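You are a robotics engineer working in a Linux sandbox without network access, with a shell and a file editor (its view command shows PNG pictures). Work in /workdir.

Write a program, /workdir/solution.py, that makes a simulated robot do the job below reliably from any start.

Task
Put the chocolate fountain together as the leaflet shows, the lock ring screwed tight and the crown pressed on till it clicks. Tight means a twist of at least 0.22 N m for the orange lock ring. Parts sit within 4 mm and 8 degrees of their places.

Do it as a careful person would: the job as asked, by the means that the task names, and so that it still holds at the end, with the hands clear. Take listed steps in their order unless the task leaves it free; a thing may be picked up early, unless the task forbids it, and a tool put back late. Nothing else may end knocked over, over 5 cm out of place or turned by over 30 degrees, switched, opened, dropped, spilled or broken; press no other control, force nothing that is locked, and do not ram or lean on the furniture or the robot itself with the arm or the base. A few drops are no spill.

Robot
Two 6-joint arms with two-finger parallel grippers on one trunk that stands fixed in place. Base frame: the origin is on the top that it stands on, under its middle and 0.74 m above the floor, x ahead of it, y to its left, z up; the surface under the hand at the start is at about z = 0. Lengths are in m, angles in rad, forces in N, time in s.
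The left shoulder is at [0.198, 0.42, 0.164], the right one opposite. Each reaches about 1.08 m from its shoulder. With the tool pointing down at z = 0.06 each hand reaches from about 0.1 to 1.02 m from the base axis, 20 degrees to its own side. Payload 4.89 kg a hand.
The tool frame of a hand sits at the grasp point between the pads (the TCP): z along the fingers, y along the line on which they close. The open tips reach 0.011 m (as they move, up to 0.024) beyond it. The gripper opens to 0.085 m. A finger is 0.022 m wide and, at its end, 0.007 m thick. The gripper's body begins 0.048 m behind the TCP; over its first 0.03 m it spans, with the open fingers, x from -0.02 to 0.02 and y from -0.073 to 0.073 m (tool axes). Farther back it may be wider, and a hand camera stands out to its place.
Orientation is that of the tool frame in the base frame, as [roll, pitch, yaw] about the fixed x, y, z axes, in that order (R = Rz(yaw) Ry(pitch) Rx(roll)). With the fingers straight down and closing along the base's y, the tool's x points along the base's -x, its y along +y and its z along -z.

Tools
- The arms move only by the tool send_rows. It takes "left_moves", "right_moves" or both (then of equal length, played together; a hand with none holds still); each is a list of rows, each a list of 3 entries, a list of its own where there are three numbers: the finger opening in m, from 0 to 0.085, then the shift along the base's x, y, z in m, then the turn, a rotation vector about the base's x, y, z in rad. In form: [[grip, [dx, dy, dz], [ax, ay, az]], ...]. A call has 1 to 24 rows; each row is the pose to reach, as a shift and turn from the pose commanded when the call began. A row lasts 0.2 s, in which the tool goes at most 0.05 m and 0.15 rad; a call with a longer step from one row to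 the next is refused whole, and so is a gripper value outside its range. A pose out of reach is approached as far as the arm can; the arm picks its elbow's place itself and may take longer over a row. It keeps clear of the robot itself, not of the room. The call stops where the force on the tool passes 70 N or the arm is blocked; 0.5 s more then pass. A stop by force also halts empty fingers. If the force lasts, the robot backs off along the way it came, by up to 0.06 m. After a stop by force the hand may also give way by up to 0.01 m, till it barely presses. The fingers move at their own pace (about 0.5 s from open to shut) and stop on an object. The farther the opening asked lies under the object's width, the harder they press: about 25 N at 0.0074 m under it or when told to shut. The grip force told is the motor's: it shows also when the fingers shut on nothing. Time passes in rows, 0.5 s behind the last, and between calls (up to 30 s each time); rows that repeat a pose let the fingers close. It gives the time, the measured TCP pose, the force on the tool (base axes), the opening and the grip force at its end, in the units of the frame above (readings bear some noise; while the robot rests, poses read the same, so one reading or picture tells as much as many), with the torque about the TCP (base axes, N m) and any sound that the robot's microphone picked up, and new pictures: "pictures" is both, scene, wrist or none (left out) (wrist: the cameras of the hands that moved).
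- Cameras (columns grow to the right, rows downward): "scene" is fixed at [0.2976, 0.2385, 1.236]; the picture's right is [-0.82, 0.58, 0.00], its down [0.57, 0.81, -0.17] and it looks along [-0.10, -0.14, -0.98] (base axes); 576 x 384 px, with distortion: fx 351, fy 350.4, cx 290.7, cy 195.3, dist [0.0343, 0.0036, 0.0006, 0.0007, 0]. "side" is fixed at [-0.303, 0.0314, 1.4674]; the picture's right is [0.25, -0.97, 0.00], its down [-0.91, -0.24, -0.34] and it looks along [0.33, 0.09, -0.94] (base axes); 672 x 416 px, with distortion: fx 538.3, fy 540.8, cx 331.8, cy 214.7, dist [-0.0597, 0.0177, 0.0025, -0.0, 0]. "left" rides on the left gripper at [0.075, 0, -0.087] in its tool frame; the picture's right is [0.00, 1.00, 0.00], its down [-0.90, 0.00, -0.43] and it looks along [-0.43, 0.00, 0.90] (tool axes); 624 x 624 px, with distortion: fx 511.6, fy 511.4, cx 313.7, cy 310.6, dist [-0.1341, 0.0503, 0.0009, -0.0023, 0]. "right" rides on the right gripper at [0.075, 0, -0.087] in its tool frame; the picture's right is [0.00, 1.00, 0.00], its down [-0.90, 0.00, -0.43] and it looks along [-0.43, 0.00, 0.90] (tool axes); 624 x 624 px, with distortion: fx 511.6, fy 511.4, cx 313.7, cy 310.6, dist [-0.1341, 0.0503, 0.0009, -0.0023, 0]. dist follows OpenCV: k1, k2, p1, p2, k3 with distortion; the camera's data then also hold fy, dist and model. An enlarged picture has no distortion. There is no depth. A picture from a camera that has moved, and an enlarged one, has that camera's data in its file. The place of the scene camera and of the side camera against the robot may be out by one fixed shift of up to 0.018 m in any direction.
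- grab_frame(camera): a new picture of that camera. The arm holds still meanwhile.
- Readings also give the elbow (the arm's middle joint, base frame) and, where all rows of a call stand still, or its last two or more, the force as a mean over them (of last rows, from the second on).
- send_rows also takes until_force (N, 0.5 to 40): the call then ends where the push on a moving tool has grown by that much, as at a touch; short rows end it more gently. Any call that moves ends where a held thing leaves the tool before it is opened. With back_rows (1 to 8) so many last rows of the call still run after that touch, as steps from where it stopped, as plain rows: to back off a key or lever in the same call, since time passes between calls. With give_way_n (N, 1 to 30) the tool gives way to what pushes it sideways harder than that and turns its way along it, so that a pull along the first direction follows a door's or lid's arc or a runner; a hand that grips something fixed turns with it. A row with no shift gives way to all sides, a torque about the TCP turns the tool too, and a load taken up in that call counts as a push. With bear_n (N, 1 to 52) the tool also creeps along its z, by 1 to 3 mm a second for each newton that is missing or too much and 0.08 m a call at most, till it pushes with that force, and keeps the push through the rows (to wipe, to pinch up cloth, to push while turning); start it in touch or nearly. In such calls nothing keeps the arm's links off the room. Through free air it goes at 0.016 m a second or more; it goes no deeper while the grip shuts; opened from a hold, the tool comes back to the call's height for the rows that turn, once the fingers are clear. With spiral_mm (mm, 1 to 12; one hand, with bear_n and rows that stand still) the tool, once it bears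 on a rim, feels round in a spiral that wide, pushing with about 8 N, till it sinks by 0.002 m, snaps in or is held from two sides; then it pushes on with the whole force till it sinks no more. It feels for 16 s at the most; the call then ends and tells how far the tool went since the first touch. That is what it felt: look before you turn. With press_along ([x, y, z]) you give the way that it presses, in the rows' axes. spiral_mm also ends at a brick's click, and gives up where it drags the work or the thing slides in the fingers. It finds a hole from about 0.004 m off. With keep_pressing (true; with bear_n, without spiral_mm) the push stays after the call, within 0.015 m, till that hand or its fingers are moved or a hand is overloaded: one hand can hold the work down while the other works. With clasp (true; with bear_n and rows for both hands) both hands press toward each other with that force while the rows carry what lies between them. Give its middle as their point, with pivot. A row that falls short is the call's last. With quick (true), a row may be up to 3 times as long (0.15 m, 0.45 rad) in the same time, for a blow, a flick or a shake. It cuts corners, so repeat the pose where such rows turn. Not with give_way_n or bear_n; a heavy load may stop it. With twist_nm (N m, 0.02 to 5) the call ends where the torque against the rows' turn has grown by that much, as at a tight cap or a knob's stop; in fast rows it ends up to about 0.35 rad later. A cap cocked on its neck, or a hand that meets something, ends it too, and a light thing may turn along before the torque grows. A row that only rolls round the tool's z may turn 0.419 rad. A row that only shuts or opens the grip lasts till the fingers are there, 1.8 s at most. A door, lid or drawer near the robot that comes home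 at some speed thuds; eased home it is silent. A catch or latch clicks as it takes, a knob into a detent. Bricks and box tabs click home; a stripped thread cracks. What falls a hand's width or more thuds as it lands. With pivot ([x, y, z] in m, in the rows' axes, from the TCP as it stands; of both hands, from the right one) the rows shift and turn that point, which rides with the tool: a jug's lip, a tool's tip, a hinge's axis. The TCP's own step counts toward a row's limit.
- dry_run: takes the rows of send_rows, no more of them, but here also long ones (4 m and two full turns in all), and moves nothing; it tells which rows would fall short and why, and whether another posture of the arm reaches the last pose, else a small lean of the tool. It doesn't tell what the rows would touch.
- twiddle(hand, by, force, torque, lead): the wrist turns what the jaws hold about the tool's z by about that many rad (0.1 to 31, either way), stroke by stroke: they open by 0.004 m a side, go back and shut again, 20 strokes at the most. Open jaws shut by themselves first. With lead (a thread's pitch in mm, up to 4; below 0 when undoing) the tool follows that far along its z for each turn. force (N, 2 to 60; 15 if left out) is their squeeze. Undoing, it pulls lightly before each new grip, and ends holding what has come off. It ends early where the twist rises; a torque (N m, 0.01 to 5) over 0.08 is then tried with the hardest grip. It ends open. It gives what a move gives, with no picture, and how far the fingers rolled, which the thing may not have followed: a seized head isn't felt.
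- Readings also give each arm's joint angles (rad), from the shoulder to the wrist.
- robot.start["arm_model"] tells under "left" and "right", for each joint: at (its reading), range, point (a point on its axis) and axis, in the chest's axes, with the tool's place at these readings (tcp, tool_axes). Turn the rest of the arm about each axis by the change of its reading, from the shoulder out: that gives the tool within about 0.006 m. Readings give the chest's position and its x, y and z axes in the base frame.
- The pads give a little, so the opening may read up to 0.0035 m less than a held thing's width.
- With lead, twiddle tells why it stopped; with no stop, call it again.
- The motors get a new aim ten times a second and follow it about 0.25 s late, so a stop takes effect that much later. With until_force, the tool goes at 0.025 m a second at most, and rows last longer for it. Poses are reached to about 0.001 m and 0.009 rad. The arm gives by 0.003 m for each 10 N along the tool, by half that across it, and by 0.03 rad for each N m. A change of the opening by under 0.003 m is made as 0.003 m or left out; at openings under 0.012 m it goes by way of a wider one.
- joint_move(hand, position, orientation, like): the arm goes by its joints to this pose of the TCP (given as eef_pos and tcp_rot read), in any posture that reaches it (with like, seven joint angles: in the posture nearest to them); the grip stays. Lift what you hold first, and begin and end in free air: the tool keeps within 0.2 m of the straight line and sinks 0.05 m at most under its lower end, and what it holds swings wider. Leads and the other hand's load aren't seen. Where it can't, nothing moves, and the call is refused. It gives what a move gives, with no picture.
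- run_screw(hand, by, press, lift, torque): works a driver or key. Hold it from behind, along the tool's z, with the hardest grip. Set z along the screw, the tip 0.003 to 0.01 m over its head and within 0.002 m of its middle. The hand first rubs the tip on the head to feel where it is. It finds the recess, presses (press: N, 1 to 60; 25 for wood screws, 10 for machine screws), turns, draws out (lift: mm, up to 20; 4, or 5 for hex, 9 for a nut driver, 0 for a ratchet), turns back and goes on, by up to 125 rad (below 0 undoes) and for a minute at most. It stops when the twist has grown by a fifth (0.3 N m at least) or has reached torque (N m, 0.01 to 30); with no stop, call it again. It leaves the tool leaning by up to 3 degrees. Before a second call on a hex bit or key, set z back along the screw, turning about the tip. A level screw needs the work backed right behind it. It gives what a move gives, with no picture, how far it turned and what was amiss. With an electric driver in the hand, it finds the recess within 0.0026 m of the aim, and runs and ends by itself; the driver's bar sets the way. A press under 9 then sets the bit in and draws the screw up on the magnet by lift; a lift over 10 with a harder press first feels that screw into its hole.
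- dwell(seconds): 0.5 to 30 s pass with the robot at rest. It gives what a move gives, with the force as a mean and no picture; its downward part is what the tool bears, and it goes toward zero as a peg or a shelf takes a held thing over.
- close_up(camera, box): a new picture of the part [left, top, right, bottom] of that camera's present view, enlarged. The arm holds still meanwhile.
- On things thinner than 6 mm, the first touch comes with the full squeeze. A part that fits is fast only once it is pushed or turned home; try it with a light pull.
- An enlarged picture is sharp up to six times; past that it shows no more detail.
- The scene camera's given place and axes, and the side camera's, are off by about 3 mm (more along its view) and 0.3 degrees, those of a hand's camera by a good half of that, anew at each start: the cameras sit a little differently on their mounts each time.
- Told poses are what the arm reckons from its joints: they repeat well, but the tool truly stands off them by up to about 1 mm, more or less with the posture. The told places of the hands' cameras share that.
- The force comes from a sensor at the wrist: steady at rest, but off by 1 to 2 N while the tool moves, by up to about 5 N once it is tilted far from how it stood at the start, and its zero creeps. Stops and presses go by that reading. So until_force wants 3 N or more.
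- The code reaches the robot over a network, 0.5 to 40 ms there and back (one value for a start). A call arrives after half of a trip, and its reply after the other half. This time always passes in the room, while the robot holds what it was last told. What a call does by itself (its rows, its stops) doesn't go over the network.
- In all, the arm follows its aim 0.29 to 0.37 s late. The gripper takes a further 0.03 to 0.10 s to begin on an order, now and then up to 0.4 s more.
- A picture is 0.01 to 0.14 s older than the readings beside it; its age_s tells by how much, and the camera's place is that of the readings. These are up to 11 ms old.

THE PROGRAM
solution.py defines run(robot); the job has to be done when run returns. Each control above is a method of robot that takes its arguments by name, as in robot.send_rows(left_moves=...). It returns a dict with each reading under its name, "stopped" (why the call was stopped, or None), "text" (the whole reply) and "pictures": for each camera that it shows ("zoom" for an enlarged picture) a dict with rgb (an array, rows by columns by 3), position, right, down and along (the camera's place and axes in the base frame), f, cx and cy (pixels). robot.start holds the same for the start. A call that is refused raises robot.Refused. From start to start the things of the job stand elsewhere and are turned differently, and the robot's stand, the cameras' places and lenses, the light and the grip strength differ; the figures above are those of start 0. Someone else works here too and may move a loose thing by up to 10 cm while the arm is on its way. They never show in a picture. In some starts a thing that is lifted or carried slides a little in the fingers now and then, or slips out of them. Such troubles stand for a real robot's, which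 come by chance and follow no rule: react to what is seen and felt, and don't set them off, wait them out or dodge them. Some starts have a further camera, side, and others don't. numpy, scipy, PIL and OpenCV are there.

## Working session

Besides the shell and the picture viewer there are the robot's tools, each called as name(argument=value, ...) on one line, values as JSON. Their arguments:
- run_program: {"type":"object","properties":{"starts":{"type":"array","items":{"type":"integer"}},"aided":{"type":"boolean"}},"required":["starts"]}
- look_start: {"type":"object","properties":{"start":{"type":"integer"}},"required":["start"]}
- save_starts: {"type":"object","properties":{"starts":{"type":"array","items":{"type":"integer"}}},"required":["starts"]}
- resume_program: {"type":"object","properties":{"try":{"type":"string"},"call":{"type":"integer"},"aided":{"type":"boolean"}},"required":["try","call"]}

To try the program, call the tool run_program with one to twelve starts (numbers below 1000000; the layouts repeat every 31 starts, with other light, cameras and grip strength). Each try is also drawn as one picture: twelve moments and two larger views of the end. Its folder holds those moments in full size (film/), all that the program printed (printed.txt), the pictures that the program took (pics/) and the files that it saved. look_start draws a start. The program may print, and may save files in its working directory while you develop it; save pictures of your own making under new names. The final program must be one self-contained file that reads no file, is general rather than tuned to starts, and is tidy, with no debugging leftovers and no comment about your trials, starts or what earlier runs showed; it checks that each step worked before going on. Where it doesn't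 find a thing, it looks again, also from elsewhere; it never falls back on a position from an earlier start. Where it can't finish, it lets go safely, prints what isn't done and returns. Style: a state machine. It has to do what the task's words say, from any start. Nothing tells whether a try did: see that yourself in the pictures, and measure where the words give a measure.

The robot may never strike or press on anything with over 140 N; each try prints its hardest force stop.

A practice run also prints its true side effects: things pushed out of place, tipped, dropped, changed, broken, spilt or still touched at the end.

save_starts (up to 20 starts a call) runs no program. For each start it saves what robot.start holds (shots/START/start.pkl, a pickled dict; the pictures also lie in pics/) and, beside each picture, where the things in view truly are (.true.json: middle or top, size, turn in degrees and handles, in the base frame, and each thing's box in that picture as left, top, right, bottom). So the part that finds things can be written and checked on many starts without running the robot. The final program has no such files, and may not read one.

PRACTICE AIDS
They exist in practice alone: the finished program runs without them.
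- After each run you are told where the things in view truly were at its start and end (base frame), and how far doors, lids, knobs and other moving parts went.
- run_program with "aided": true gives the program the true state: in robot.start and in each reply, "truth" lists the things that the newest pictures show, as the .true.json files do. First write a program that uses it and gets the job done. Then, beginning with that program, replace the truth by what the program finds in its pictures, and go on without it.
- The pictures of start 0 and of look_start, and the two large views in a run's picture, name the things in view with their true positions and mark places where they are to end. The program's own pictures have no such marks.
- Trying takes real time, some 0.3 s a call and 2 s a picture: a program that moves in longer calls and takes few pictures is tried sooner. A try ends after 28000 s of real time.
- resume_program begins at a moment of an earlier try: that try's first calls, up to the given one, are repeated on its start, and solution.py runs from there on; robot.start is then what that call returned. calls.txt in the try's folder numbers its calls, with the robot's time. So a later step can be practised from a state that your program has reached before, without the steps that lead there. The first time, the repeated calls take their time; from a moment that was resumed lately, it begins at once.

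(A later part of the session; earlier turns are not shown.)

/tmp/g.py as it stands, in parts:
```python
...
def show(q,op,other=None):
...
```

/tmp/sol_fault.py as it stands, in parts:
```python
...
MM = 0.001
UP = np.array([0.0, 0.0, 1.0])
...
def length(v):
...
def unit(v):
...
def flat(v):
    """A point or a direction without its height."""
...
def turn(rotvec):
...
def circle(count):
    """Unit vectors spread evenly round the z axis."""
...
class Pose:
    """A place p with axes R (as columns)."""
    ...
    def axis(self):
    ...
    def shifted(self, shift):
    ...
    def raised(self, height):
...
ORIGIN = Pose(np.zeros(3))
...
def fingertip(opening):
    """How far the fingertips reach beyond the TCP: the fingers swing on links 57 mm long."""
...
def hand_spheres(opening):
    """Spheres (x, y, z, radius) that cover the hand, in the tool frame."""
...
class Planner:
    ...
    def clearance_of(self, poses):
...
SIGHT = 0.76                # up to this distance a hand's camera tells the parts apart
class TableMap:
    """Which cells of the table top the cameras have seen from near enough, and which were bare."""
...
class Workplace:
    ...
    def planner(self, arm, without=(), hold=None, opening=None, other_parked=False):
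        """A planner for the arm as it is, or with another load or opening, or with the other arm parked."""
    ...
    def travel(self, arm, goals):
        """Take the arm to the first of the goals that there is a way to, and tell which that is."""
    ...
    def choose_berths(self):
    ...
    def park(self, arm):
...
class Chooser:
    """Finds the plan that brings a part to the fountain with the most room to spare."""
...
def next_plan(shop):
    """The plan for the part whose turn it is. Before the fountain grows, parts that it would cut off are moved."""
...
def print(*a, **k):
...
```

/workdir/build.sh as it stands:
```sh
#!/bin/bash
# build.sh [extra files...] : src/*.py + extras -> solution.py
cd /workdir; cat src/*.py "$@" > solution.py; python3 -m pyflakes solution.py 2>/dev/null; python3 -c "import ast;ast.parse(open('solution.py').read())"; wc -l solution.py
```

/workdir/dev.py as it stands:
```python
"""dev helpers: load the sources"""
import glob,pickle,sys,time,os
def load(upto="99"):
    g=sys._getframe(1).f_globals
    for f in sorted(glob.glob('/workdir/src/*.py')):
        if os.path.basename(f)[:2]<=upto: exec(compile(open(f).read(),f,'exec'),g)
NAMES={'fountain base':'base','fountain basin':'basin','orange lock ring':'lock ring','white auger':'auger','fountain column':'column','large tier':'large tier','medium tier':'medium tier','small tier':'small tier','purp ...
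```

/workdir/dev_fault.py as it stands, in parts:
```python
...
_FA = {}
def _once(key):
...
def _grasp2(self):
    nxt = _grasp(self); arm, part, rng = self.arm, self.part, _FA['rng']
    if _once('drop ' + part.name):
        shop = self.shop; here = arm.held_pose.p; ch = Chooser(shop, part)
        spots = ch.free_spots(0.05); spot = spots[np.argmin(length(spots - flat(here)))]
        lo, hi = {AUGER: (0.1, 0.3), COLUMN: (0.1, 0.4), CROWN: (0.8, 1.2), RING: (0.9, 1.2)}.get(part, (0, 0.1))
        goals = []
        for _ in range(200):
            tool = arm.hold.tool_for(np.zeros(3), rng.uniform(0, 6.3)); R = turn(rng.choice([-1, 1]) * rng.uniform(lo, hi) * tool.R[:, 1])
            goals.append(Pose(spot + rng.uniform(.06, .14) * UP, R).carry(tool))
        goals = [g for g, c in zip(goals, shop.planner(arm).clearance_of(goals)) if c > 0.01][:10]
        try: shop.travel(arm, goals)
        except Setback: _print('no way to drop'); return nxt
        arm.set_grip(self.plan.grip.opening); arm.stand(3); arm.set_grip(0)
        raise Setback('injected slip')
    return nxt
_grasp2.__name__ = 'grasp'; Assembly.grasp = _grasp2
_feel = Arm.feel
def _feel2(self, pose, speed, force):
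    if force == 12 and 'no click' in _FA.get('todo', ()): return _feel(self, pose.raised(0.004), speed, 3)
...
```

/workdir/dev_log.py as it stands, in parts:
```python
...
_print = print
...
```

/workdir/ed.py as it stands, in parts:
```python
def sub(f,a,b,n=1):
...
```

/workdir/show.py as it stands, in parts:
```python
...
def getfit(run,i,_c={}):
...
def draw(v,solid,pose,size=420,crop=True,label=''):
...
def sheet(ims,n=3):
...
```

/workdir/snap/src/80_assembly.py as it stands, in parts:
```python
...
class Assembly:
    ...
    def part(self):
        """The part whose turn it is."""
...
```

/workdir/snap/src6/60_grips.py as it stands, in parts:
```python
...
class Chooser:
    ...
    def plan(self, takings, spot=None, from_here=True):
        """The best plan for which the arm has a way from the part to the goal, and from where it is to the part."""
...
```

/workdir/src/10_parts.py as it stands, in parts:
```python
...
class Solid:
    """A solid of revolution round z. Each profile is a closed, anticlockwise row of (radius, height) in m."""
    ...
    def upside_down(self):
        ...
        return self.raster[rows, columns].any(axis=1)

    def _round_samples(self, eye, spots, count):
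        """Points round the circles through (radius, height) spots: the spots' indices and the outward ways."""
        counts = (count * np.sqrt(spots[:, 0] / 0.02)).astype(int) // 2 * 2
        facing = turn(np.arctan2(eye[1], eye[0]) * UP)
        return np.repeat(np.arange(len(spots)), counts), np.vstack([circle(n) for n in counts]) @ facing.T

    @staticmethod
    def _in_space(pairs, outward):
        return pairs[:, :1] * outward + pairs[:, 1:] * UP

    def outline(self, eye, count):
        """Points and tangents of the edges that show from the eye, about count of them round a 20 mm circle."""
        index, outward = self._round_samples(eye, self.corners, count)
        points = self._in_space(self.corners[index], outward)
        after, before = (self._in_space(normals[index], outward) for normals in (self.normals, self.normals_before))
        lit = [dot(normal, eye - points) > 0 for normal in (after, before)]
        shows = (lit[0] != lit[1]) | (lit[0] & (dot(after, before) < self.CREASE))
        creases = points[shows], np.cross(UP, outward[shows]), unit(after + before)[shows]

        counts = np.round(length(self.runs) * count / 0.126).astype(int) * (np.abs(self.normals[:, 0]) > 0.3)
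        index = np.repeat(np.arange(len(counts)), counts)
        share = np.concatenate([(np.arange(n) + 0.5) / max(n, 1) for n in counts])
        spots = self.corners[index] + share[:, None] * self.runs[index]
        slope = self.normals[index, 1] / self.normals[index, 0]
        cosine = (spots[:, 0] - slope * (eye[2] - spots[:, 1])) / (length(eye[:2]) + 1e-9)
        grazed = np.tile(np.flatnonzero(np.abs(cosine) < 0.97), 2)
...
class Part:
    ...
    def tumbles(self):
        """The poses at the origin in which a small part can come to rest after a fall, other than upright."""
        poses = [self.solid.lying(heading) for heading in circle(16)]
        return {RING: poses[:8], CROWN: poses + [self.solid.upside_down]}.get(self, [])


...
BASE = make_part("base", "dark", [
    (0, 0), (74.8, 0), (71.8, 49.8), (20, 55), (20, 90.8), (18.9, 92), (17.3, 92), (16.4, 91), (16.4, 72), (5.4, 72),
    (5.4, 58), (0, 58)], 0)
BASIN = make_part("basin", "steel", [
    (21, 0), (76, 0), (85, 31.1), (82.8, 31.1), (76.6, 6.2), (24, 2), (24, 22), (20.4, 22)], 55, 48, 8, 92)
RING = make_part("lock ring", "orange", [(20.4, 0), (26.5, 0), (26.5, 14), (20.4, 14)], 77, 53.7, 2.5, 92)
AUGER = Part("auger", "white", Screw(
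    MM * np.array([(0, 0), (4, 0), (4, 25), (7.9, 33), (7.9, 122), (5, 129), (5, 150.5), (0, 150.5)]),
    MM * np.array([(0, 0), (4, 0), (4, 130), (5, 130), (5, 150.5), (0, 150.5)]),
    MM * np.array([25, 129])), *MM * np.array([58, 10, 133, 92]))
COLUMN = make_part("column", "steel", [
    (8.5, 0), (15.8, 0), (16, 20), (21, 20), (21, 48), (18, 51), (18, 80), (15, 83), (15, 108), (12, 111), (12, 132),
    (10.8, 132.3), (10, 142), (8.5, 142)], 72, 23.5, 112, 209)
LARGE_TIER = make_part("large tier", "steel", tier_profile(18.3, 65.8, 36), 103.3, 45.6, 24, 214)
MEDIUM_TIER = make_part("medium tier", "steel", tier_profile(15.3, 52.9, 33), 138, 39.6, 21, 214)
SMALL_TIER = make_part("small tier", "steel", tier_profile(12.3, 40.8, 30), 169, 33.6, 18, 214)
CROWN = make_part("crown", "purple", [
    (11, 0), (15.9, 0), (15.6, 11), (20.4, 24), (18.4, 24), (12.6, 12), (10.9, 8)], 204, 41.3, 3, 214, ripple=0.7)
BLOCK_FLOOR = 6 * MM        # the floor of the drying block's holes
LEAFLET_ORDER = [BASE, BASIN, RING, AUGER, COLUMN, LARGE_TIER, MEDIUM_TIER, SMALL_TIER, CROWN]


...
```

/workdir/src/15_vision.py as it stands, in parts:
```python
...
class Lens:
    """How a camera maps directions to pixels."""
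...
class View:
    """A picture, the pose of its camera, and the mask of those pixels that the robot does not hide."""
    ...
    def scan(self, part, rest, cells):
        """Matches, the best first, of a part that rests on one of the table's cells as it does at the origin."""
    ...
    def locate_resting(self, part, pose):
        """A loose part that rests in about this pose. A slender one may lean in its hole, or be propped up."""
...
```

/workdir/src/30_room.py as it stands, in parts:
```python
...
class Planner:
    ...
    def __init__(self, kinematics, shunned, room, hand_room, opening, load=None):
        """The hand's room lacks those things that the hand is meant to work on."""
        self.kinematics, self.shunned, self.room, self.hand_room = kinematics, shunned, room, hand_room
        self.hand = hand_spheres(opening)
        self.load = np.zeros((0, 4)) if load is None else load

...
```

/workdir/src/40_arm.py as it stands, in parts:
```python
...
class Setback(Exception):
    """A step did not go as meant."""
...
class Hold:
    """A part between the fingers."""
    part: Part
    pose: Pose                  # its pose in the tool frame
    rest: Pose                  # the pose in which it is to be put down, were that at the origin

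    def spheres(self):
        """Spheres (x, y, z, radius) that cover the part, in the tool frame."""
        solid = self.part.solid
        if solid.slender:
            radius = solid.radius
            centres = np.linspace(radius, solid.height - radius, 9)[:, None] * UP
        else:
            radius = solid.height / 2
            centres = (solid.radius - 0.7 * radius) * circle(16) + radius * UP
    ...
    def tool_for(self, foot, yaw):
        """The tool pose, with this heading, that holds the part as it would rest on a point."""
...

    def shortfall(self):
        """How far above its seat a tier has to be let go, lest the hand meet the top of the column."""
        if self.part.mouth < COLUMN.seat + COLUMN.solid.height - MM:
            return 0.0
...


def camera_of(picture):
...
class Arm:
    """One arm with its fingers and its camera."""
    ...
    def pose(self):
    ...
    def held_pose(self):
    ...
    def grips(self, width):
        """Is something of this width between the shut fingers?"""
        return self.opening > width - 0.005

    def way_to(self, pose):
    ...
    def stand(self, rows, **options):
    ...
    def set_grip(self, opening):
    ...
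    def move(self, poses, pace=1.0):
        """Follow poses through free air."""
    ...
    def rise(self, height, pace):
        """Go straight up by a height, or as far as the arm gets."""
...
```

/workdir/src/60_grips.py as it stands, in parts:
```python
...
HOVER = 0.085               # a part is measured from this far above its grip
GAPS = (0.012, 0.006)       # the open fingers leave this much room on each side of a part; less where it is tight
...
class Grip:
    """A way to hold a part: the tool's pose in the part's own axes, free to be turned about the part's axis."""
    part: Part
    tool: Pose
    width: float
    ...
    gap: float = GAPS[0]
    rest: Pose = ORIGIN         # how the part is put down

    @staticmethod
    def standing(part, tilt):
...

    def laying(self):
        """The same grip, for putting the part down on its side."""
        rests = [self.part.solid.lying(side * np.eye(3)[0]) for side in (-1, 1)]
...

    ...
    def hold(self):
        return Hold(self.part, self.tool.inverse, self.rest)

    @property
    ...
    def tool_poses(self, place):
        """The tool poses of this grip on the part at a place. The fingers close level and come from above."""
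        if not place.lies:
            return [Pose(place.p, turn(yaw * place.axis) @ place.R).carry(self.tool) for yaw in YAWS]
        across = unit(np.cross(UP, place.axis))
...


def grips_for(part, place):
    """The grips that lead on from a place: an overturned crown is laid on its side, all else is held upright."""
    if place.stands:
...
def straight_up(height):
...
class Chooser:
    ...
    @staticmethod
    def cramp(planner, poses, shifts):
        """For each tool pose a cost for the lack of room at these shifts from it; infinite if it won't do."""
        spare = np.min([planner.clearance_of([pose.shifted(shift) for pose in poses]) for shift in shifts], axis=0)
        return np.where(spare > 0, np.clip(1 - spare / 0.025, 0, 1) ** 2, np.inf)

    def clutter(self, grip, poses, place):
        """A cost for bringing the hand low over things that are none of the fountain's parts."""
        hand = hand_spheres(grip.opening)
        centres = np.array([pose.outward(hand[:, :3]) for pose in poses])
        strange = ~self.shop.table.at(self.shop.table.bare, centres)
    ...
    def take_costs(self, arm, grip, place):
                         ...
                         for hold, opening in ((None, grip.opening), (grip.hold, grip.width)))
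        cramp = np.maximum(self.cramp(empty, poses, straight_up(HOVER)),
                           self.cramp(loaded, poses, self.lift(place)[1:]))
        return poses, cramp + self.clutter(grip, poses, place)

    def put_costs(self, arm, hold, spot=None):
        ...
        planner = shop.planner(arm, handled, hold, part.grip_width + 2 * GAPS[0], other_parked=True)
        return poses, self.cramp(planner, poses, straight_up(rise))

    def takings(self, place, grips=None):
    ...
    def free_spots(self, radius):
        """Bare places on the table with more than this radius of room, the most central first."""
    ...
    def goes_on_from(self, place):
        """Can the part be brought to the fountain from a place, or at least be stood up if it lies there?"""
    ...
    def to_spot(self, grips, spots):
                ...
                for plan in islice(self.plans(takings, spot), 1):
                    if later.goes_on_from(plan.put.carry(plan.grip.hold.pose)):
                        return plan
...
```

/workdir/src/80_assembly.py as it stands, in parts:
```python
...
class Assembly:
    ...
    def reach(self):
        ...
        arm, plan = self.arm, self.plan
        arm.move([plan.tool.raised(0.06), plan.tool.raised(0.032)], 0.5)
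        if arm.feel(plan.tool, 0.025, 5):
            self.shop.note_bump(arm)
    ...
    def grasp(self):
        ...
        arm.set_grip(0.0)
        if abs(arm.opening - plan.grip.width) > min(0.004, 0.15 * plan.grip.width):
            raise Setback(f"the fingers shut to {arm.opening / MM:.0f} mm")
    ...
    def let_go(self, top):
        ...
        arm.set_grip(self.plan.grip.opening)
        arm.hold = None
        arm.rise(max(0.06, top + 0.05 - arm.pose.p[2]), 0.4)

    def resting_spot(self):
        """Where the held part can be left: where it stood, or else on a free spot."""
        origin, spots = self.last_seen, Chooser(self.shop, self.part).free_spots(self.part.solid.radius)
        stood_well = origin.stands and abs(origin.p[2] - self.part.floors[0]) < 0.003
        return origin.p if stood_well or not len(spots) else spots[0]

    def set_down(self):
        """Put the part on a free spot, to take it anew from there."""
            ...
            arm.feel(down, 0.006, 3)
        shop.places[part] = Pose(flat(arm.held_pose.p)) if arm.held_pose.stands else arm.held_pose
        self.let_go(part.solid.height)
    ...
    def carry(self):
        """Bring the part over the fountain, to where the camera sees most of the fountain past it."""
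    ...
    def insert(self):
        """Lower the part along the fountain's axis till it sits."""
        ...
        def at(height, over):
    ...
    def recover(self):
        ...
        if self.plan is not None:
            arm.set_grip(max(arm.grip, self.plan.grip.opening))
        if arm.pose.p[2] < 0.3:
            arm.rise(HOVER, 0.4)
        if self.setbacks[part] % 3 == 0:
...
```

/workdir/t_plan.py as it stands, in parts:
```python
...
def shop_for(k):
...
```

```bash
cd /workdir; cat > t_flip2.py <<'EOF'
from dev import *;load('70')
import show,json
ims=[]
for n in ('191_left','200_left','202_left','204_right','207_left'):
    P='runs/045_start1555/pics/'+n;j=json.load(open(P+'.json'));rgb=cv2.imread(P+'.png')[...,::-1].copy()
    clear=np.ones((624,624),bool);clear[370:]=False;clear[[0,-1]]=clear[:,[0,-1]]=False
    v=View(Lens(dict(j,rgb=rgb)),camera_of(j),rgb,clear);t=TableMap()
    cells=t.points[(length(t.points-v.camera.p)<SIGHT)&(t.work_area>0)]
    ms=v.scan(MEDIUM_TIER,MEDIUM_TIER.solid.upside_down,cells)[:4]
    for r in ms:
        m=v.locate_resting(MEDIUM_TIER,r.pose);u=v.locate_resting(MEDIUM_TIER,Pose(flat(r.pose.p)))
        print(n,m.pose.p.round(4),f'over {m.edges:.2f} {m.merit:.2f} up {u.edges:.2f} {u.merit:.2f}')
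    ims.append(show.draw(v,MEDIUM_TIER.solid,v.locate_resting(MEDIUM_TIER,ms[0].pose).pose,label=n))
f,v=show.getfit('040_start5',91);ims.append(show.draw(v,Solid(f['profiles']),Pose(*f['pose']),crop=False))
show.sheet(ims)
EOF
python3 t_flip2.py
```

```text
191_left [ 0.4489 -0.0845  0.033 ] over 0.62 1.07 up 0.44 0.63
191_left [ 0.4489 -0.0845  0.033 ] over 0.62 1.07 up 0.46 0.67
191_left [ 0.4489 -0.0846  0.033 ] over 0.62 1.08 up 0.45 0.65
191_left [ 0.1305 -0.0371  0.033 ] over 0.50 0.47 up 0.45 0.44
200_left [ 0.449  -0.0836  0.0331] over 0.54 1.00 up 0.46 0.60
200_left [ 0.449  -0.0836  0.0331] over 0.55 1.00 up 0.50 0.65
200_left [ 0.449  -0.0836  0.0331] over 0.56 1.01 up 0.46 0.61
200_left [ 0.4505 -0.1952  0.033 ] over 0.34 0.57 up 0.26 0.33
202_left [ 0.4495 -0.0836  0.0331] over 0.56 1.04 up 0.45 0.61
202_left [ 0.4495 -0.0836  0.0331] over 0.56 1.04 up 0.47 0.63
202_left [ 0.177  -0.0411  0.033 ] over 0.31 0.68 up 0.21 0.39
202_left [ 0.202  -0.0199  0.033 ] over 0.38 0.54 up 0.32 0.39
204_right [ 0.45   -0.0812  0.033 ] over 0.89 1.37 up 0.50 0.71
204_right [ 0.45   -0.0812  0.033 ] over 0.90 1.38 up 0.49 0.71
204_right [ 0.1734 -0.0016  0.033 ] over 0.37 0.49 up 0.43 0.42
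204_right [ 0.463  -0.1934  0.033 ] over 0.42 0.64 up 0.32 0.46
207_left [ 0.4494 -0.0837  0.0331] over 0.53 1.00 up 0.46 0.61
207_left [ 0.4496 -0.0837  0.0331] over 0.55 1.04 up 0.38 0.54
207_left [ 0.4494 -0.0837  0.0331] over 0.54 1.02 up 0.38 0.53
207_left [ 0.4507 -0.1945  0.033 ] over 0.34 0.55 up 0.28 0.31
```

View /workdir/m.png

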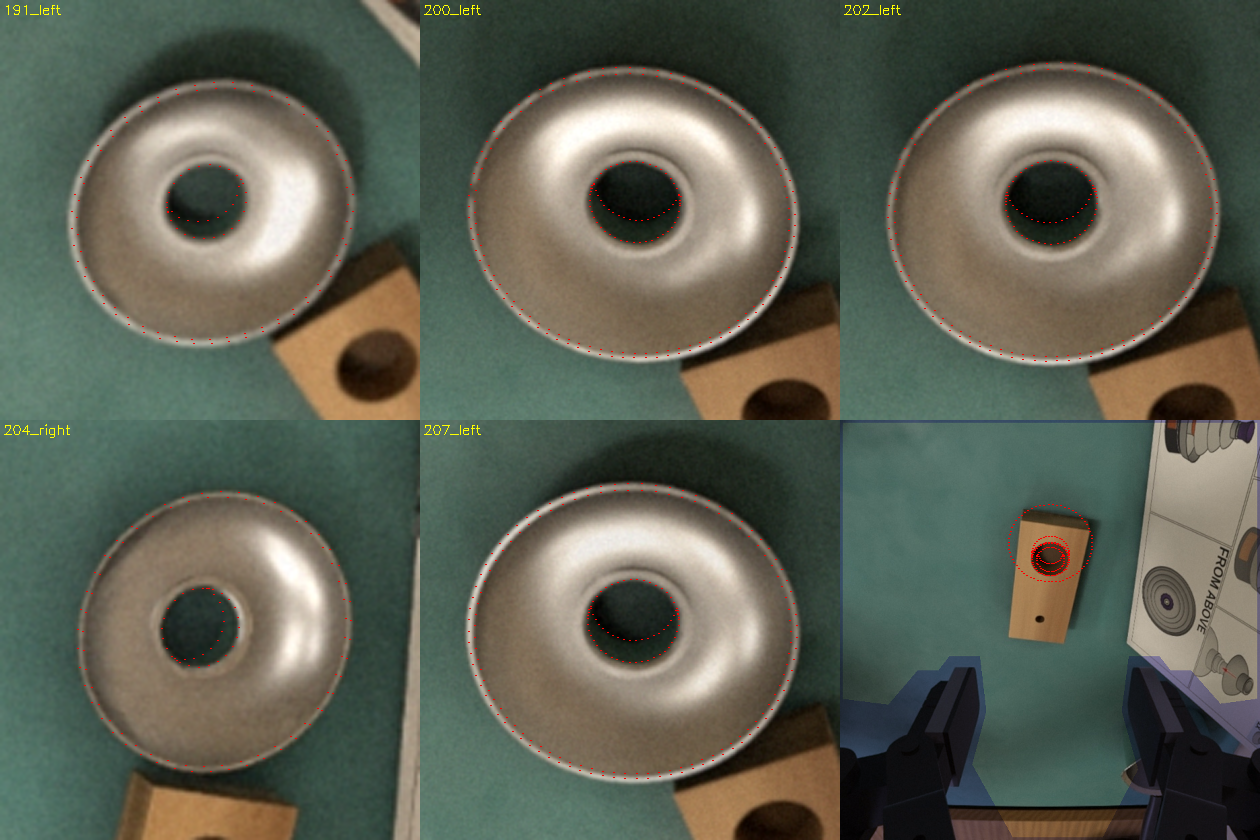

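```bash
cd /workdir; cat ed.py; cp snap/src13/10_parts.py src/10_parts.py; cat > /tmp/e1.py <<'EOF'
from ed import sub
f='src/10_parts.py'
sub(f,'''        return {RING: poses[:8], CROWN: poses + [self.solid.upside_down]}.get(self, [])
''','''        return {RING: poses[:8], CROWN: poses}.get(self, []) + [self.solid.upside_down] * (self in TIERS + [CROWN])
''')
sub(f,'''in which a small part can come to rest after a fall, other than upright."""''','''in which a short part can come to rest after a fall, other than upright."""''')
sub(f,'''LEAFLET_ORDER = [BASE, BASIN, RING, AUGER, COLUMN, LARGE_TIER, MEDIUM_TIER, SMALL_TIER, CROWN]
''','''TIERS = [LARGE_TIER, MEDIUM_TIER, SMALL_TIER]
LEAFLET_ORDER = [BASE, BASIN, RING, AUGER, COLUMN, *TIERS, CROWN]
''')
f='src/40_arm.py'
sub(f,'''    rest: Pose                  # the pose in which it is to be put down, were that at the origin

''','''    rest: Pose                  # the pose in which it is to be put down, were that at the origin
    draw: float                 # how far the open fingers have to be drawn back before they can rise

''')
sub(f,'''    def shortfall(self):
''','''    def place_left(self, tool):
        """Where the part comes to rest if the tool lets it go on the table. One that stood on its edge falls flat."""
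        pose = tool.carry(self.pose)
        if self.draw:
            pose = Pose(pose.p - self.part.solid.radius * (1 - pose.axis[2]) * unit(flat(pose.axis)))
        return Pose(flat(pose.p)) if pose.stands else pose

    def shortfall(self):
''')
sub(f,'''        return self.opening > width - 0.005
''','''        return self.opening > max(width - 0.005, 0.4 * width)
''')
f='src/60_grips.py'
sub(f,'''    rest: Pose = ORIGIN         # how the part is put down
''','''    rest: Pose = ORIGIN         # how the part is put down
    draw: float = 0.0           # where one finger is under the part, they come and go this far along themselves
''')
sub(f,'''    def laying(self):
''','''    @staticmethod
    def by_rim(tier, side, lean):
        """The pads pinch the skirt of an upside-down tier. It is let go on its edge, leaning so as to fall upright."""
        skirt = np.insert(tier.solid.profiles[0][:9], 1, 0.0, axis=1)
        rim, width = skirt[0], 3 * MM
        tips = np.array([np.interp(0.018, length(skirt - rim), values) for values in skirt.T])
        x, z, tilt = np.array([0.0, side, 0.0]), unit(tips - rim), turn([0.0, -lean, 0.0])
        tool = Pose(tips - fingertip(width) * z, np.column_stack([x, np.cross(z, x), z]))
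        return Grip(tier, tool, width, cost=lean, rest=Pose(tilt @ rim - rim, tilt), draw=0.07)

    def laying(self):
''')
sub(f,'''        return Hold(self.part, self.tool.inverse, self.rest)
''','''        return Hold(self.part, self.tool.inverse, self.rest, self.draw)
''')
sub(f,'''"""The tool poses of this grip on the part at a place. The fingers close level and come from above."""''',
'''"""The tool poses of this grip on the part at a place. On a lying one the fingers close level, from above."""''')
sub(f,'''    if not place.lies:
        return [Grip.overturned''','''    if not place.lies and part in TIERS:
        return [Grip.by_rim(part, side, lean) for side in (-1, 1) for lean in np.radians([54, 59, 64])]
    if not place.lies:
        return [Grip.overturned''')
sub(f,'''an overturned crown is laid on its side, all else is held upright."""''','''an overturned part is turned part of the way, all else is stood up."""''')
sub(f,'''    def cramp(planner, poses, shifts):
        """For each tool pose a cost for the lack of room at these shifts from it; infinite if it won't do."""
        spare = np.min([planner.clearance_of([pose.shifted(shift) for pose in poses]) for shift in shifts], axis=0)
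''','''    def cramp(planner, poses, shifts, draw=0.0):
        """For each tool pose, also drawn back, a cost for lack of room at these shifts; infinite if it won't do."""
        spare = np.min([planner.clearance_of([pose.shifted(shift - back * pose.axis) for pose in poses])
                        for shift in shifts for back in {0.0, draw}], axis=0)
''')
sub(f,'''    def clutter(self, grip, poses, place):''','''    def clutter(self, opening, poses, place):''')
sub(f,'''        hand = hand_spheres(grip.opening)
        centres''','''        hand = hand_spheres(opening)
        centres''')
sub(f,'''self.cramp(empty, poses, straight_up(HOVER)),''','''self.cramp(empty, poses, straight_up(HOVER), grip.draw),''')
sub(f,'''self.clutter(grip, poses, place)''','''self.clutter(grip.opening, poses, place)''')
sub(f,'''        return poses, self.cramp(planner, poses, straight_up(rise))
''','''        costs = self.cramp(planner, poses, straight_up(rise), hold.draw)
        if hold.draw:
            drawn = [pose.shifted(-hold.draw * pose.axis) for pose in poses]
            costs += sum(self.clutter(2 * GAPS[0], some, Pose(spot)) for some in (poses, drawn))
        return poses, costs
''')
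sub(f,'''later.goes_on_from(plan.put.carry(plan.grip.hold.pose))''','''later.goes_on_from(plan.grip.hold.place_left(plan.put))''')
f='src/80_assembly.py'
sub(f,'''        arm.move([plan.tool.raised(0.06), plan.tool.raised(0.032)], 0.5)
''','''        outward = -plan.tool.axis if plan.grip.draw else UP
        arm.move([plan.tool.shifted(gap * outward) for gap in (0.06, 0.032)], 0.5)
''')
sub(f,'''> min(0.004, 0.15 * plan.grip.width):''','''> np.clip(0.15 * plan.grip.width, 0.0015, 0.004):''')
sub(f,'''        arm.hold = None
        arm.rise(max(0.06, top + 0.05 - arm.pose.p[2]), 0.4)
''','''        arm.hold = None
        self.draw_back()
        arm.rise(max(0.06, top + 0.05 - arm.pose.p[2]), 0.4)

    def draw_back(self):
        """Get a finger out from under a tier on the table."""
        arm, draw = self.arm, self.plan.grip.draw
        if draw and arm.pose.p[2] < 2.2 * self.part.solid.radius and abs(arm.pose.R[2, 1]) > 0.5:
            arm.move([arm.pose.shifted(-draw * arm.pose.axis)], 0.15)
''')
sub(f,'''Pose(flat(arm.held_pose.p)) if arm.held_pose.stands else arm.held_pose''','''arm.hold.place_left(arm.pose)''')
sub(f,'''            arm.set_grip(max(arm.grip, self.plan.grip.opening))
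''','''            arm.set_grip(max(arm.grip, self.plan.grip.opening))
            self.draw_back()
''')
EOF
PYTHONPATH=. python3 /tmp/e1.py; grep -n "Hold(" src/*.py; awk 'length>120' src/*.py; ls *.py shots | tr '\n' ' '
```

```text
def sub(f,a,b,n=1):
    s=open(f).read(); assert s.count(a)>=1,(f,a); open(f,'w').write(s.replace(a,b) if n==0 else s.replace(a,b,n))
src/60_grips.py:67:        return Hold(self.part, self.tool.inverse, self.rest, self.draw)
dev.py dev_drop.py dev_fault.py dev_flag.py dev_log.py dev_noise.py dev_probe.py dev_probe2.py dev_survey.py dev_views.py ed.py edges.py ex1.py ex2.py ex3.py ex4.py ex5.py ex6.py fake.py kin0.py layouts.py meas.py mont.py show.py show_truth.py solution.py stats.py t_aug.py t_aug2.py t_aug3.py t_auglean.py t_bundle.py t_c.py t_d.py t_det.py t_detplot.py t_e.py t_f.py t_fake.py t_false.py t_fit.py t_flip.py t_flip2.py t_g.py t_hold.py t_house.py t_leaf.py t_lean.py t_loc.py t_m2.py t_mast.py t_plan.py t_press.py t_prof.py t_reach.py t_ringroom.py t_ringroom2.py t_self.py t_surv.py xlib.py  shots: 0 1 10 100 1001 11 12 123456 13 14 15 16 17 18 19 2 20 21 22 23 24 25 26 27 28 29 3 30 31 4 48 49 5 5002 6 7 70003 8 9 
```

```bash
cd /workdir; cat t_plan.py; cat t_house.py | head -50; python3 -c "
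import json;print(json.dumps(json.load(open('shots/5/pics/000_scene.true.json')))[:1800])"
```

```text
"""plans for every part of every layout, from the truth; argv: [m<seed>] layouts  (m: the target is moved 4-10 cm before it is taken)"""
from dev import *;load('60')
import fake
from multiprocessing import Pool
P={p.name:p for p in LEAFLET_ORDER}
A=pickle.load(open('allT.pkl','rb'))
def shop_for(k):
    T=A[k];f=fake.Fake(k,Kinematics);w=Workplace(f);w.table.bare[:]=True
    for n,t in T.items():
        if n in NAMES:
            p=P[NAMES[n]];c=np.array([*t['centre'][:2],0])
            w.places[p]=Pose(c+t['foot_top_z'][0]*UP) if not t['tilt'] else p.solid.lying(np.array([.44,-.9,0])).shifted(c)
    if k==17:w.places[RING]=Pose(np.array([.129,.564,0]))
    l=T['leaflet'];R=turn(np.radians(l['yaw']+90)*UP);w.leaflet=Pose(np.array([*l['centre'][:2],0])-R@[.0965,0,0],R)
    for n in ('drying block','milk pan','leaflet'):
        if n not in T: continue
        t=T[n];q=Pose(np.array([*t['centre'][:2],0]),turn(np.radians(t['yaw'])*UP)).inward(w.table.points)
        w.table.bare&=~((abs(q[...,0])<t['size'][0]/2)&(abs(q[...,1])<t['size'][1]/2))
    w.bounds=np.array([[-1,-.75],[.78,.84]])
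    return w
def displace(w,part,rng):
    if part is AUGER or w.places[part].p[2]>0.003 or w.places[part].lean>1: return
    for _ in range(100):
        a=rng.uniform(0,6.3);p=w.places[part].p+rng.uniform(.04,.1)*np.array([np.cos(a),np.sin(a),0]);r=part.solid.radius
        posts=np.vstack([w.posts([part]),[[.06,.42,.08,0],[.06,-.42,.08,0],[0,0,.06,0]]])
        if (length(posts[:,:2]-p[:2])-posts[:,2]).min()>r+.015 and p[0]>0 and -.55<p[1]<.7 and w.table.at(w.table.bare,p+(r+.015)*circle(12)).all():
            w.places[part]=Pose(p);return
def one(job):
    k,seed=job
    w=shop_for(k);line=f'{k:2d}';t0=time.time();rng=np.random.default_rng([k,seed or 0]);moved=set()
    for a in w.arms+w.arms[:1]: w.choose_berths();w.park(a)
    while len(w.fitted)<9:
        turn_of=LEAFLET_ORDER[len(w.fitted)]
        if os.environ.get('PUT') and turn_of not in moved and turn_of.name[:3]==os.environ['PUT'].split()[0]: w.places[turn_of]=Pose(np.array([*map(float,os.environ['PUT'].split()[1:]),0]));moved.add(turn_of)
        if seed and turn_of not in moved: displace(w,turn_of,rng);moved.add(turn_of)
        try: plan=next_plan(w)
        except Setback as e: line+=f' | {turn_of.name[:3]} NONE {w.places[turn_of].p[:2].round(3)}';w.places.pop(turn_of);w.fitted.append(turn_of);continue
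        part=plan.grip.part;c=Chooser(w,part)
        a=plan.arm;a.calibrated=True;w.park(w.other(a));a.set_grip(plan.grip.opening);w.travel(a,[plan.tool.raised(HOVER)])
        cost=c.take_costs(a,plan.grip,w.places[part])[1].min();a.move([plan.tool.shifted(c.lift(w.places[part])[-1])]);del w.places[part];a.hold=plan.grip.hold
        poses,costs=c.put_costs(a,a.hold,plan.spot);o=np.argsort(costs);up=HOVER if plan.spot is not None else part.mouth+.02-poses[0].carry(a.hold.pose).p[2]
        a.set_grip(plan.grip.width);w.travel(a,[poses[i].raised(up) for i in o if costs[i]<9]);a.hold=None
        tilt=np.degrees(np.arctan2(plan.grip.tool.axis[0],-plan.grip.tool.axis[2]))
        b=np.degrees(w.berths[w.other(a)][0])
        line+=f' | {part.name[:3]} {a.name[0]}{tilt:+3.0f}'+(f' {cost:.1f}/{costs.min():.1f}' if cost+costs.min()>.9 else '')+(f' b{b:.0f}' if abs(b+50)>1 else '')+('' if plan.spot is None else f' via {plan.spot[:2].round(2)}')
        if plan.spot is None: w.fitted.append(part)
        else: w.places[part]=Pose(plan.spot)
    if not seed or 'NONE' in line or 'via' in line or os.environ.get('V'): print(line,f'{time.time()-t0:.0f}s',seed or '',flush=True)
def safe(job):
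    try: one(job)
    except Exception as e:
        import traceback;print(job,'EXC',traceback.format_exc()[-400:])
if __name__=='__main__':
    seeds=[int(a[1:]) for a in sys.argv[1:] if a[0]=='m'] or [None]
    Pool(2).map(safe,[(k,s) for s in seeds for k in [int(a) for a in sys.argv[1:] if a[0]!='m'] or range(31)],1)
from dev import *; load('60')
for k in (29,15,0):
    s=pickle.load(open(f'shots/{k}/start.pkl','rb'))
    print(k,s['arm_model']['left']['point'][:3],s['chest position'],s['pictures'].keys())
{"time_s": 0.0, "things": [{"name": "fountain base", "centre": [0.203, -0.004, 0.046], "size": [0.15, 0.15, 0.092], "yaw": -69.0, "tilt": 0, "foot_top_z": [0.0, 0.092], "box": [281, 172, 319, 204]}, {"name": "fountain basin", "centre": [0.125, 0.221, 0.016], "size": [0.17, 0.17, 0.031], "yaw": -20.0, "tilt": 0, "foot_top_z": [0.0, 0.031], "box": [275, 155, 316, 177]}, {"name": "white auger", "centre": [0.448, -0.246, 0.082], "size": [0.016, 0.016, 0.151], "yaw": -98.0, "tilt": 0, "foot_top_z": [0.006, 0.157], "box": [351, 194, 358, 230]}, {"name": "fountain column", "centre": [0.435, -0.005, 0.071], "size": [0.042, 0.042, 0.142], "yaw": 178.0, "tilt": 0, "foot_top_z": [0.0, 0.142], "box": [356, 168, 368, 206]}, {"name": "large tier", "centre": [0.28, -0.188, 0.018], "size": [0.132, 0.132, 0.036], "yaw": 1.0, "tilt": 0, "foot_top_z": [0.0, 0.036], "box": [287, 209, 327, 232]}, {"name": "medium tier", "centre": [0.41, -0.369, 0.017], "size": [0.106, 0.106, 0.033], "yaw": 136.0, "tilt": 0, "foot_top_z": [0.0, 0.033], "box": [316, 243, 351, 266]}, {"name": "small tier", "centre": [0.228, -0.404, 0.015], "size": [0.082, 0.082, 0.03], "yaw": -175.0, "tilt": 0, "foot_top_z": [0.0, 0.03], "box": [260, 242, 286, 261]}, {"name": "orange lock ring", "centre": [0.446, 0.278, 0.007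], "size": [0.054, 0.054, 0.014], "yaw": -11.0, "tilt": 0, "foot_top_z": [0.0, 0.014], "box": [369, 168, 382, 177]}, {"name": "purple crown", "centre": [0.438, 0.074, 0.012], "size": [0.042, 0.042, 0.024], "yaw": 86.0, "tilt": 0, "foot_top_z": [0.0, 0.024], "box": [367, 188, 372, 197]}, {"name": "milk pan", "centre": [0.63, -0.56, 0.049], "size": [0.288, 0.145, 0.098], "yaw": -90.0, "tilt": 0, "foot_top_z": [0.0, 0.098], "handles": [[0.634, -0.645, 0.076]], "box": [379, 256, 435, 318]}, {"name": "leaflet",
```

```bash
cd /workdir; cat > t_rim.py <<'EOF'
from t_plan import *
def one(job):
    k,seed=job;w=shop_for(k);rng=np.random.default_rng([k,seed]);t0=time.time()
    part=TIERS[rng.integers(3)];origin=w.places[part].p
    w.fitted=LEAFLET_ORDER[:LEAFLET_ORDER.index(part)]
    for p in w.fitted[1:]+[part]: del w.places[p]
    for a in w.arms+w.arms[:1]: w.choose_berths();w.park(a);a.calibrated=True
    r=part.solid.radius
    for _ in range(300):
        s=rng.uniform();p=origin*s+(1-s)*w.places[BASE].p+flat(rng.normal(size=3))*.08
        posts=np.vstack([w.posts(),[[.06,.42,.08,0],[.06,-.42,.08,0],[0,0,.06,0]]])
        if (length(posts[:,:2]-p[:2])-posts[:,2]).min()>r and p[0]>0 and -.55<p[1]<.7 and w.table.at(w.table.bare,p+r*circle(12)).all(): break
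    w.places[part]=part.solid.upside_down.shifted(p);line=f'{k:2d} {seed} {part.name[:5]} {p[:2].round(2)} base {w.places[BASE].p[:2].round(2)}'
    try: plan=next_plan(w)
    except Setback: print(line,'NONE',f'{time.time()-t0:.0f}s',flush=True);return
    c=Chooser(w,plan.grip.part);a=plan.arm
    if plan.grip.part is not part: print(line,'room',plan.grip.part.name);return
    print(line,a.name,'lean',round(np.degrees(plan.grip.rest.lean)),'gap',plan.grip.gap,'spot',plan.spot[:2].round(2),'tool z',plan.put.axis.round(2),'h',plan.put.p[2].round(3),
      'clutter take',c.clutter(.027,[plan.tool],w.places[part]).round(2),'put',c.clutter(.027,[plan.put,plan.put.shifted(-.07*plan.put.axis)],Pose(plan.spot)).round(2),f'{time.time()-t0:.0f}s',flush=True)
if __name__=='__main__': Pool(2).map(one,[(k,int(s)) for s in sys.argv[1:] for k in range(31)],1)
EOF
timeout 560 python3 t_rim.py 1
```

```text
 1 1 mediu [ 0.33 -0.16] base [0.24 0.1 ] left lean 59 gap 0.012 spot [0.45 0.1 ] tool z [-0.25 -0.95 -0.19] h 0.092 clutter take [0.] put [0. 0.] 3s
 0 1 mediu [ 0.27 -0.12] base [0.24 0.16] right lean 59 gap 0.012 spot [ 0.3  -0.05] tool z [-0.25  0.95 -0.19] h 0.092 clutter take [0.] put [0. 0.] 3s
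 2 1 large [ 0.28 -0.12] base [0.28 0.06] left lean 59 gap 0.012 spot [0.4 0.2] tool z [-0.25  0.94 -0.21] h 0.114 clutter take [0.] put [0. 0.] 3s
 3 1 small [ 0.13 -0.16] base [ 0.31 -0.04] right lean 64 gap 0.012 spot [0.35 0.15] tool z [-0.68  0.68 -0.26] h 0.075 clutter take [0.] put [0. 0.] 3s
 4 1 mediu [ 0.3  -0.13] base [0.28 0.05] left lean 59 gap 0.012 spot [0.35 0.25] tool z [-0.95 -0.25 -0.19] h 0.092 clutter take [0.] put [0. 0.] 3s
 6 1 large [ 0.36 -0.03] base [0.36 0.19] right lean 59 gap 0.012 spot [ 0.3  -0.05] tool z [-0.49  0.85 -0.21] h 0.114 clutter take [0.] put [0. 0.] 3s
 7 1 small [ 0.06 -0.15] base [ 0.28 -0.03] right lean 64 gap 0.012 spot [0.45 0.  ] tool z [ 0.25 -0.93 -0.26] h 0.075 clutter take [0.] put [0. 0.] 5s
 8 1 small [0.2  0.07] base [0.41 0.22] left lean 64 gap 0.012 spot [0.3  0.05] tool z [-0.25  0.93 -0.26] h 0.075 clutter take [0.] put [0. 0.] 3s
 9 1 large [ 0.36 -0.06] base [0.33 0.13] right lean 54 gap 0.012 spot [ 0.35 -0.1 ] tool z [-0.26  0.96 -0.13] h 0.107 clutter take [0.] put [0. 0.] 3s
10 1 small [ 0.14 -0.06] base [0.23 0.23] right lean 64 gap 0.012 spot [0.35 0.05] tool z [-0.48  0.84 -0.26] h 0.075 clutter take [0.] put [1.61 0.89] 3s
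11 1 large [ 0.22 -0.15] base [ 0.35 -0.01] left lean 54 gap 0.012 spot [0.45 0.2 ] tool z [-0.26 -0.96 -0.13] h 0.107 clutter take [0.] put [0. 0.] 3s
12 1 small [ 0.21 -0.17] base [0.3  0.04] left lean 64 gap 0.012 spot [0.5 0.1] tool z [-0.25 -0.93 -0.26] h 0.075 clutter take [0.] put [0. 0.] 3s
13 1 small [ 0.29 -0.06] base [0.3  0.13] right lean 64 gap 0.012 spot [ 0.4  -0.05] tool z [-0.25  0.93 -0.26] h 0.075 clutter take [0.] put [0. 0.] 3s
14 1 large [ 0.3  -0.02] base [0.44 0.2 ] right lean 54 gap 0.012 spot [0.3 0. ] tool z [-0.5   0.86 -0.13] h 0.107 clutter take [0.] put [0.   0.04] 3s
15 1 small [ 0.3  -0.08] base [0.26 0.04] left lean 64 gap 0.012 spot [0.45 0.05] tool z [ 0.    0.96 -0.26] h 0.075 clutter take [0.] put [0.   0.02] 3s
16 1 mediu [ 0.26 -0.05] base [0.44 0.07] right lean 59 gap 0.012 spot [ 0.25 -0.05] tool z [-0.69  0.69 -0.19] h 0.092 clutter take [0.] put [0. 0.] 3s
17 1 large [ 0.3  -0.19] base [0.38 0.14] right lean 54 gap 0.012 spot [ 0.3  -0.05] tool z [-0.7   0.7  -0.13] h 0.107 clutter take [0.] put [0. 0.] 3s
18 1 small [ 0.14 -0.07] base [0.33 0.05] right lean 64 gap 0.012 spot [ 0.5  -0.05] tool z [-0.25  0.93 -0.26] h 0.075 clutter take [0.] put [0.16 0.26] 3s
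19 1 mediu [ 0.54 -0.35] base [0.45 0.03] left lean 59 gap 0.012 spot [0.25 0.1 ] tool z [ 0.49  0.85 -0.19] h 0.092 clutter take [0.] put [0. 0.] 3s
20 1 large [ 0.22 -0.1 ] base [0.3  0.05] right lean 54 gap 0.012 spot [ 0.4  -0.15] tool z [-0.26  0.96 -0.13] h 0.107 clutter take [0.] put [0. 0.] 3s
21 1 small [ 0.2  -0.09] base [0.45 0.12] left lean 64 gap 0.012 spot [0.3 0. ] tool z [-0.48  0.84 -0.26] h 0.075 clutter take [0.] put [0. 0.] 3s
 5 1 large [ 0.28 -0.28] base [ 0.2 -0. ] room medium tier
22 1 small [0.11 0.12] base [0.28 0.1 ] left lean 64 gap 0.012 spot [0.5 0.1] tool z [-0.25  0.93 -0.26] h 0.075 clutter take [0.] put [0. 0.] 4s
23 1 small [ 0.29 -0.03] base [0.28 0.12] right lean 64 gap 0.012 spot [ 0.35 -0.05] tool z [-0.25  0.93 -0.26] h 0.075 clutter take [0.] put [0. 0.] 3s
24 1 large [ 0.35 -0.13] base [0.34 0.02] left lean 54 gap 0.012 spot [0.35 0.25] tool z [-0.96 -0.26 -0.13] h 0.107 clutter take [0.18] put [0. 0.] 3s
25 1 mediu [ 0.42 -0.24] base [0.31 0.13] right lean 64 gap 0.012 spot [ 0.4  -0.05] tool z [-0.68  0.68 -0.27] h 0.097 clutter take [0.] put [0. 0.] 3s
26 1 small [ 0.16 -0.04] base [0.23 0.15] left lean 64 gap 0.012 spot [0.4 0.1] tool z [-0.25 -0.93 -0.26] h 0.075 clutter take [0.] put [0. 0.] 3s
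27 1 large [ 0.42 -0.14] base [0.26 0.13] right lean 54 gap 0.012 spot [ 0.35 -0.05] tool z [-0.26  0.96 -0.13] h 0.107 clutter take [0.] put [0. 0.] 3s
28 1 small [ 0.24 -0.03] base [0.37 0.19] left lean 64 gap 0.012 spot [0.3 0. ] tool z [-0.25  0.93 -0.26] h 0.075 clutter take [0.] put [0. 0.] 3s
30 1 small [ 0.28 -0.08] base [0.34 0.21] left lean 64 gap 0.012 spot [0.35 0.  ] tool z [-0.    0.96 -0.26] h 0.075 clutter take [0.] put [0. 0.] 3s
29 1 small [ 0.08 -0.22] base [0.07 0.17] NONE 133s
```

```bash
cd /workdir; cat > /tmp/e2.py <<'EOF'
from ed import sub
f='src/60_grips.py'
sub(f,'''        if hold.draw:
            drawn = [pose.shifted(-hold.draw * pose.axis) for pose in poses]
            costs += sum(self.clutter(2 * GAPS[0], some, Pose(spot)) for some in (poses, drawn))
        return poses, costs
''','''        for back in (0.0, hold.draw) if hold.draw else ():      # then the hand lies low along the table
            drawn = [pose.shifted(-back * pose.axis) for pose in poses]
            costs[self.clutter(2 * GAPS[0], drawn, Pose(spot)) > 0.05] = np.inf
        return poses, costs
''')
f='dev_fault.py'
sub(f,'''    if _once('drop ' + part.name):''','''    if _once('flip ' + part.name):
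        shop = self.shop; here = arm.held_pose.p; ch = Chooser(shop, part)
        spots = ch.free_spots(0.07); spots = spots[np.argsort(length(spots - flat(here)))][:8]
        goals = []
        for _ in range(900):
            tool = arm.hold.tool_for(np.zeros(3), rng.uniform(0, 6.3)); R = turn(rng.choice([-1, 1]) * rng.uniform(1.85, 2.1) * tool.R[:, 1])
            goals.append(Pose(spots[rng.integers(len(spots))] + (part.solid.radius + rng.uniform(.012, .025)) * UP, R).carry(tool))
        goals = [g for g, c in zip(goals, shop.planner(arm, opening=.08).clearance_of(goals)) if c > 0.003]
        goals = [g for g, c in zip(goals, ch.clutter(.08, goals, ORIGIN)) if c < 0.05][:10] if goals else []
        try: shop.travel(arm, goals)
        except Setback: _print('no way to flip'); return nxt
        arm.set_grip(self.plan.grip.opening); arm.stand(3); arm.move([arm.pose.shifted(-0.05 * arm.pose.axis + 0.06 * UP)], 0.2); arm.set_grip(0)
        raise Setback('injected slip')
    if _once('drop ' + part.name):''')
sub(f,'''_feel = Arm.feel
''','''_gf = grips_for
def grips_for(part, place):
    grips = _gf(part, place)
    return grips[:2] + grips[-1:] if 'flip ' + part.name in _FA.get('todo', ()) and _FA.get('now') is part else grips
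_np = next_plan
def next_plan(shop):
    _FA['now'] = LEAFLET_ORDER[len(shop.fitted)]; return _np(shop)
_feel = Arm.feel
''')
EOF
PYTHONPATH=. python3 /tmp/e2.py; cat > /tmp/f.py <<'EOF'

def FAULTS(rng): return ['flip large tier', 'flip medium tier', 'flip small tier']
EOF
./build.sh dev_log.py dev_fault.py /tmp/f.py
```

```text
2510 solution.py
```

run_program(starts=[0,13], aided=true)

```text
start 0: the program ran to its end; ended at 661 s after 248 calls; force stops 0; side effects: none; picture: runs/046_start0/film.png
truly, at the start (base frame, m): fountain base middle [0.235, 0.164, 0.046], turned -180.0 degrees; fountain basin middle [0.268, 0.378, 0.016], turned 175.0 degrees; white auger middle [0.413, 0.008, 0.082], turned -92.0 degrees; fountain column middle [0.028, -0.128, 0.071], turned -30.0 degrees; large tier middle [0.229, -0.026, 0.018], turned -128.0 degrees; medium tier middle [0.409, -0.196, 0.017], turned 70.0 degrees; small tier middle [0.137, -0.248, 0.015], turned 88.0 degrees; orange lock ring middle [0.087, 0.572, 0.007], turned 134.0 degrees; purple crown middle [0.339, 0.544, 0.012], turned -138.0 degrees; leaflet middle [0.636, 0.15, 0.133], turned -86.0 degrees; drying block middle [0.415, 0.044, 0.015], turned -92.0 degrees
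truly, at the end (base frame, m): fountain base middle [0.235, 0.164, 0.046], turned 180.0 degrees; fountain basin middle [0.235, 0.163, 0.071], turned 118.0 degrees; white auger middle [0.235, 0.164, 0.134], turned -92.0 degrees; fountain column middle [0.234, 0.164, 0.143], turned 30.0 degrees; large tier middle [0.234, 0.164, 0.121], turned -116.0 degrees; medium tier middle [0.234, 0.164, 0.155], turned 86.0 degrees; small tier middle [0.234, 0.164, 0.184], turned 43.0 degrees; orange lock ring middle [0.235, 0.164, 0.084], turned -10.0 degrees; purple crown middle [0.234, 0.164, 0.216], turned 148.0 degrees; milk pan middle [0.63, -0.41, 0.049], turned -90.0 degrees
['flip large tier', 'flip medium tier', 'flip small tier']
basin: fitted, -0.1 mm from its seat, leaning by 0.2 degrees
lock ring: it holds a twist of only 0.03 N m
lock ring: screwed tight with 0.37 N m, -0.5 mm from its seat, leaning by 0.7 degrees
auger: fitted, -0.1 mm from its seat, leaning by 0.2 degrees
column: fitted, -0.6 mm from its seat, leaning by 0.1 degrees
large tier: the left arm was stopped: stopped in row 5 (left hand): the held thing left the tool; the commanded pose is now the measured one
INJECT flip large tier call 172
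no way to flip
large tier: fitted, +0.7 mm from its seat, leaning by 0.5 degrees
INJECT flip medium tier call 190
no way to flip
medium tier: fitted, +0.3 mm from its seat, leaning by 0.8 degrees
INJECT flip small tier call 217
no way to flip
small tier: fitted, +0.9 mm from its seat, leaning by 0.8 degrees
crown: clicked home, +0.4 mm from its seat, leaning by 0.2 degrees
The fountain is put together.

start 13: the program ran to its end; ended at 904 s after 336 calls; force stops 0; side effects: none; picture: runs/046_start13/film.png
truly, at the start (base frame, m): fountain base middle [0.3, 0.128, 0.046], turned 105.0 degrees; fountain basin middle [0.264, 0.531, 0.016], turned -9.0 degrees; white auger middle [0.54, 0.023, 0.082], turned -53.0 degrees; fountain column middle [0.279, 0.306, 0.071], turned -85.0 degrees; large tier middle [0.229, -0.103, 0.018], turned 96.0 degrees; medium tier middle [0.494, -0.271, 0.017], turned -127.0 degrees; small tier middle [0.144, -0.264, 0.015], turned 99.0 degrees; orange lock ring middle [0.122, 0.259, 0.007], turned 116.0 degrees; purple crown middle [0.474, 0.203, 0.012], turned 154.0 degrees; drying block middle [0.519, 0.052, 0.015], turned -53.0 degrees; leaflet middle [0.698, 0.025, 0.133], turned -90.0 degrees; milk pan middle [0.68, -0.41, 0.049], turned -90.0 degrees
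truly, at the end (base frame, m): fountain base middle [0.3, 0.128, 0.046], turned 105.0 degrees; fountain basin middle [0.3, 0.128, 0.071], turned -84.0 degrees; white auger middle [0.3, 0.128, 0.134], turned -55.0 degrees; fountain column middle [0.3, 0.128, 0.143], turned -116.0 degrees; large tier middle [0.417, -0.053, 0.018], turned -136.0 degrees; medium tier middle [0.494, -0.271, 0.017], turned -127.0 degrees; small tier middle [0.144, -0.264, 0.015], turned 99.0 degrees; orange lock ring middle [0.3, 0.128, 0.084], turned 109.0 degrees; purple crown middle [0.474, 0.203, 0.012], turned 154.0 degrees
['flip large tier', 'flip medium tier', 'flip small tier']
basin: it stuck 34 mm above its seat
basin: fitted, -0.2 mm from its seat, leaning by 0.2 degrees
lock ring: screwed tight with 0.37 N m, -0.7 mm from its seat, leaning by 0.9 degrees
auger: fitted, -1.3 mm from its seat, leaning by 0.7 degrees
column: fitted, +0.3 mm from its seat, leaning by 0.1 degrees
INJECT flip large tier call 128
!! 133 {'left hand out of reach, approached as far as the arm can': 'row 7 (row 7: joint 3 at its end (1 is at the shoulder); short by 0.007 m and 0.0 rad)', 'the left forearm leant on something, up to 11 N': ''}
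!! 134 {'the left forearm leant on something, up to 6 N': ''}
large tier: the left arm fell short of its aim
large tier: it is not on the fountain
large tier: can't find the large tier
large tier: it is not on the fountain
large tier: can't find the large tier
large tier: it is not on the fountain
large tier: can't find the large tier
large tier: it is not on the fountain
large tier: can't find the large tier
large tier: it is not on the fountain
large tier: can't find the large tier
large tier: it is not on the fountain
large tier: can't find the large tier
Not done: large tier, medium tier, small tier, crown
```

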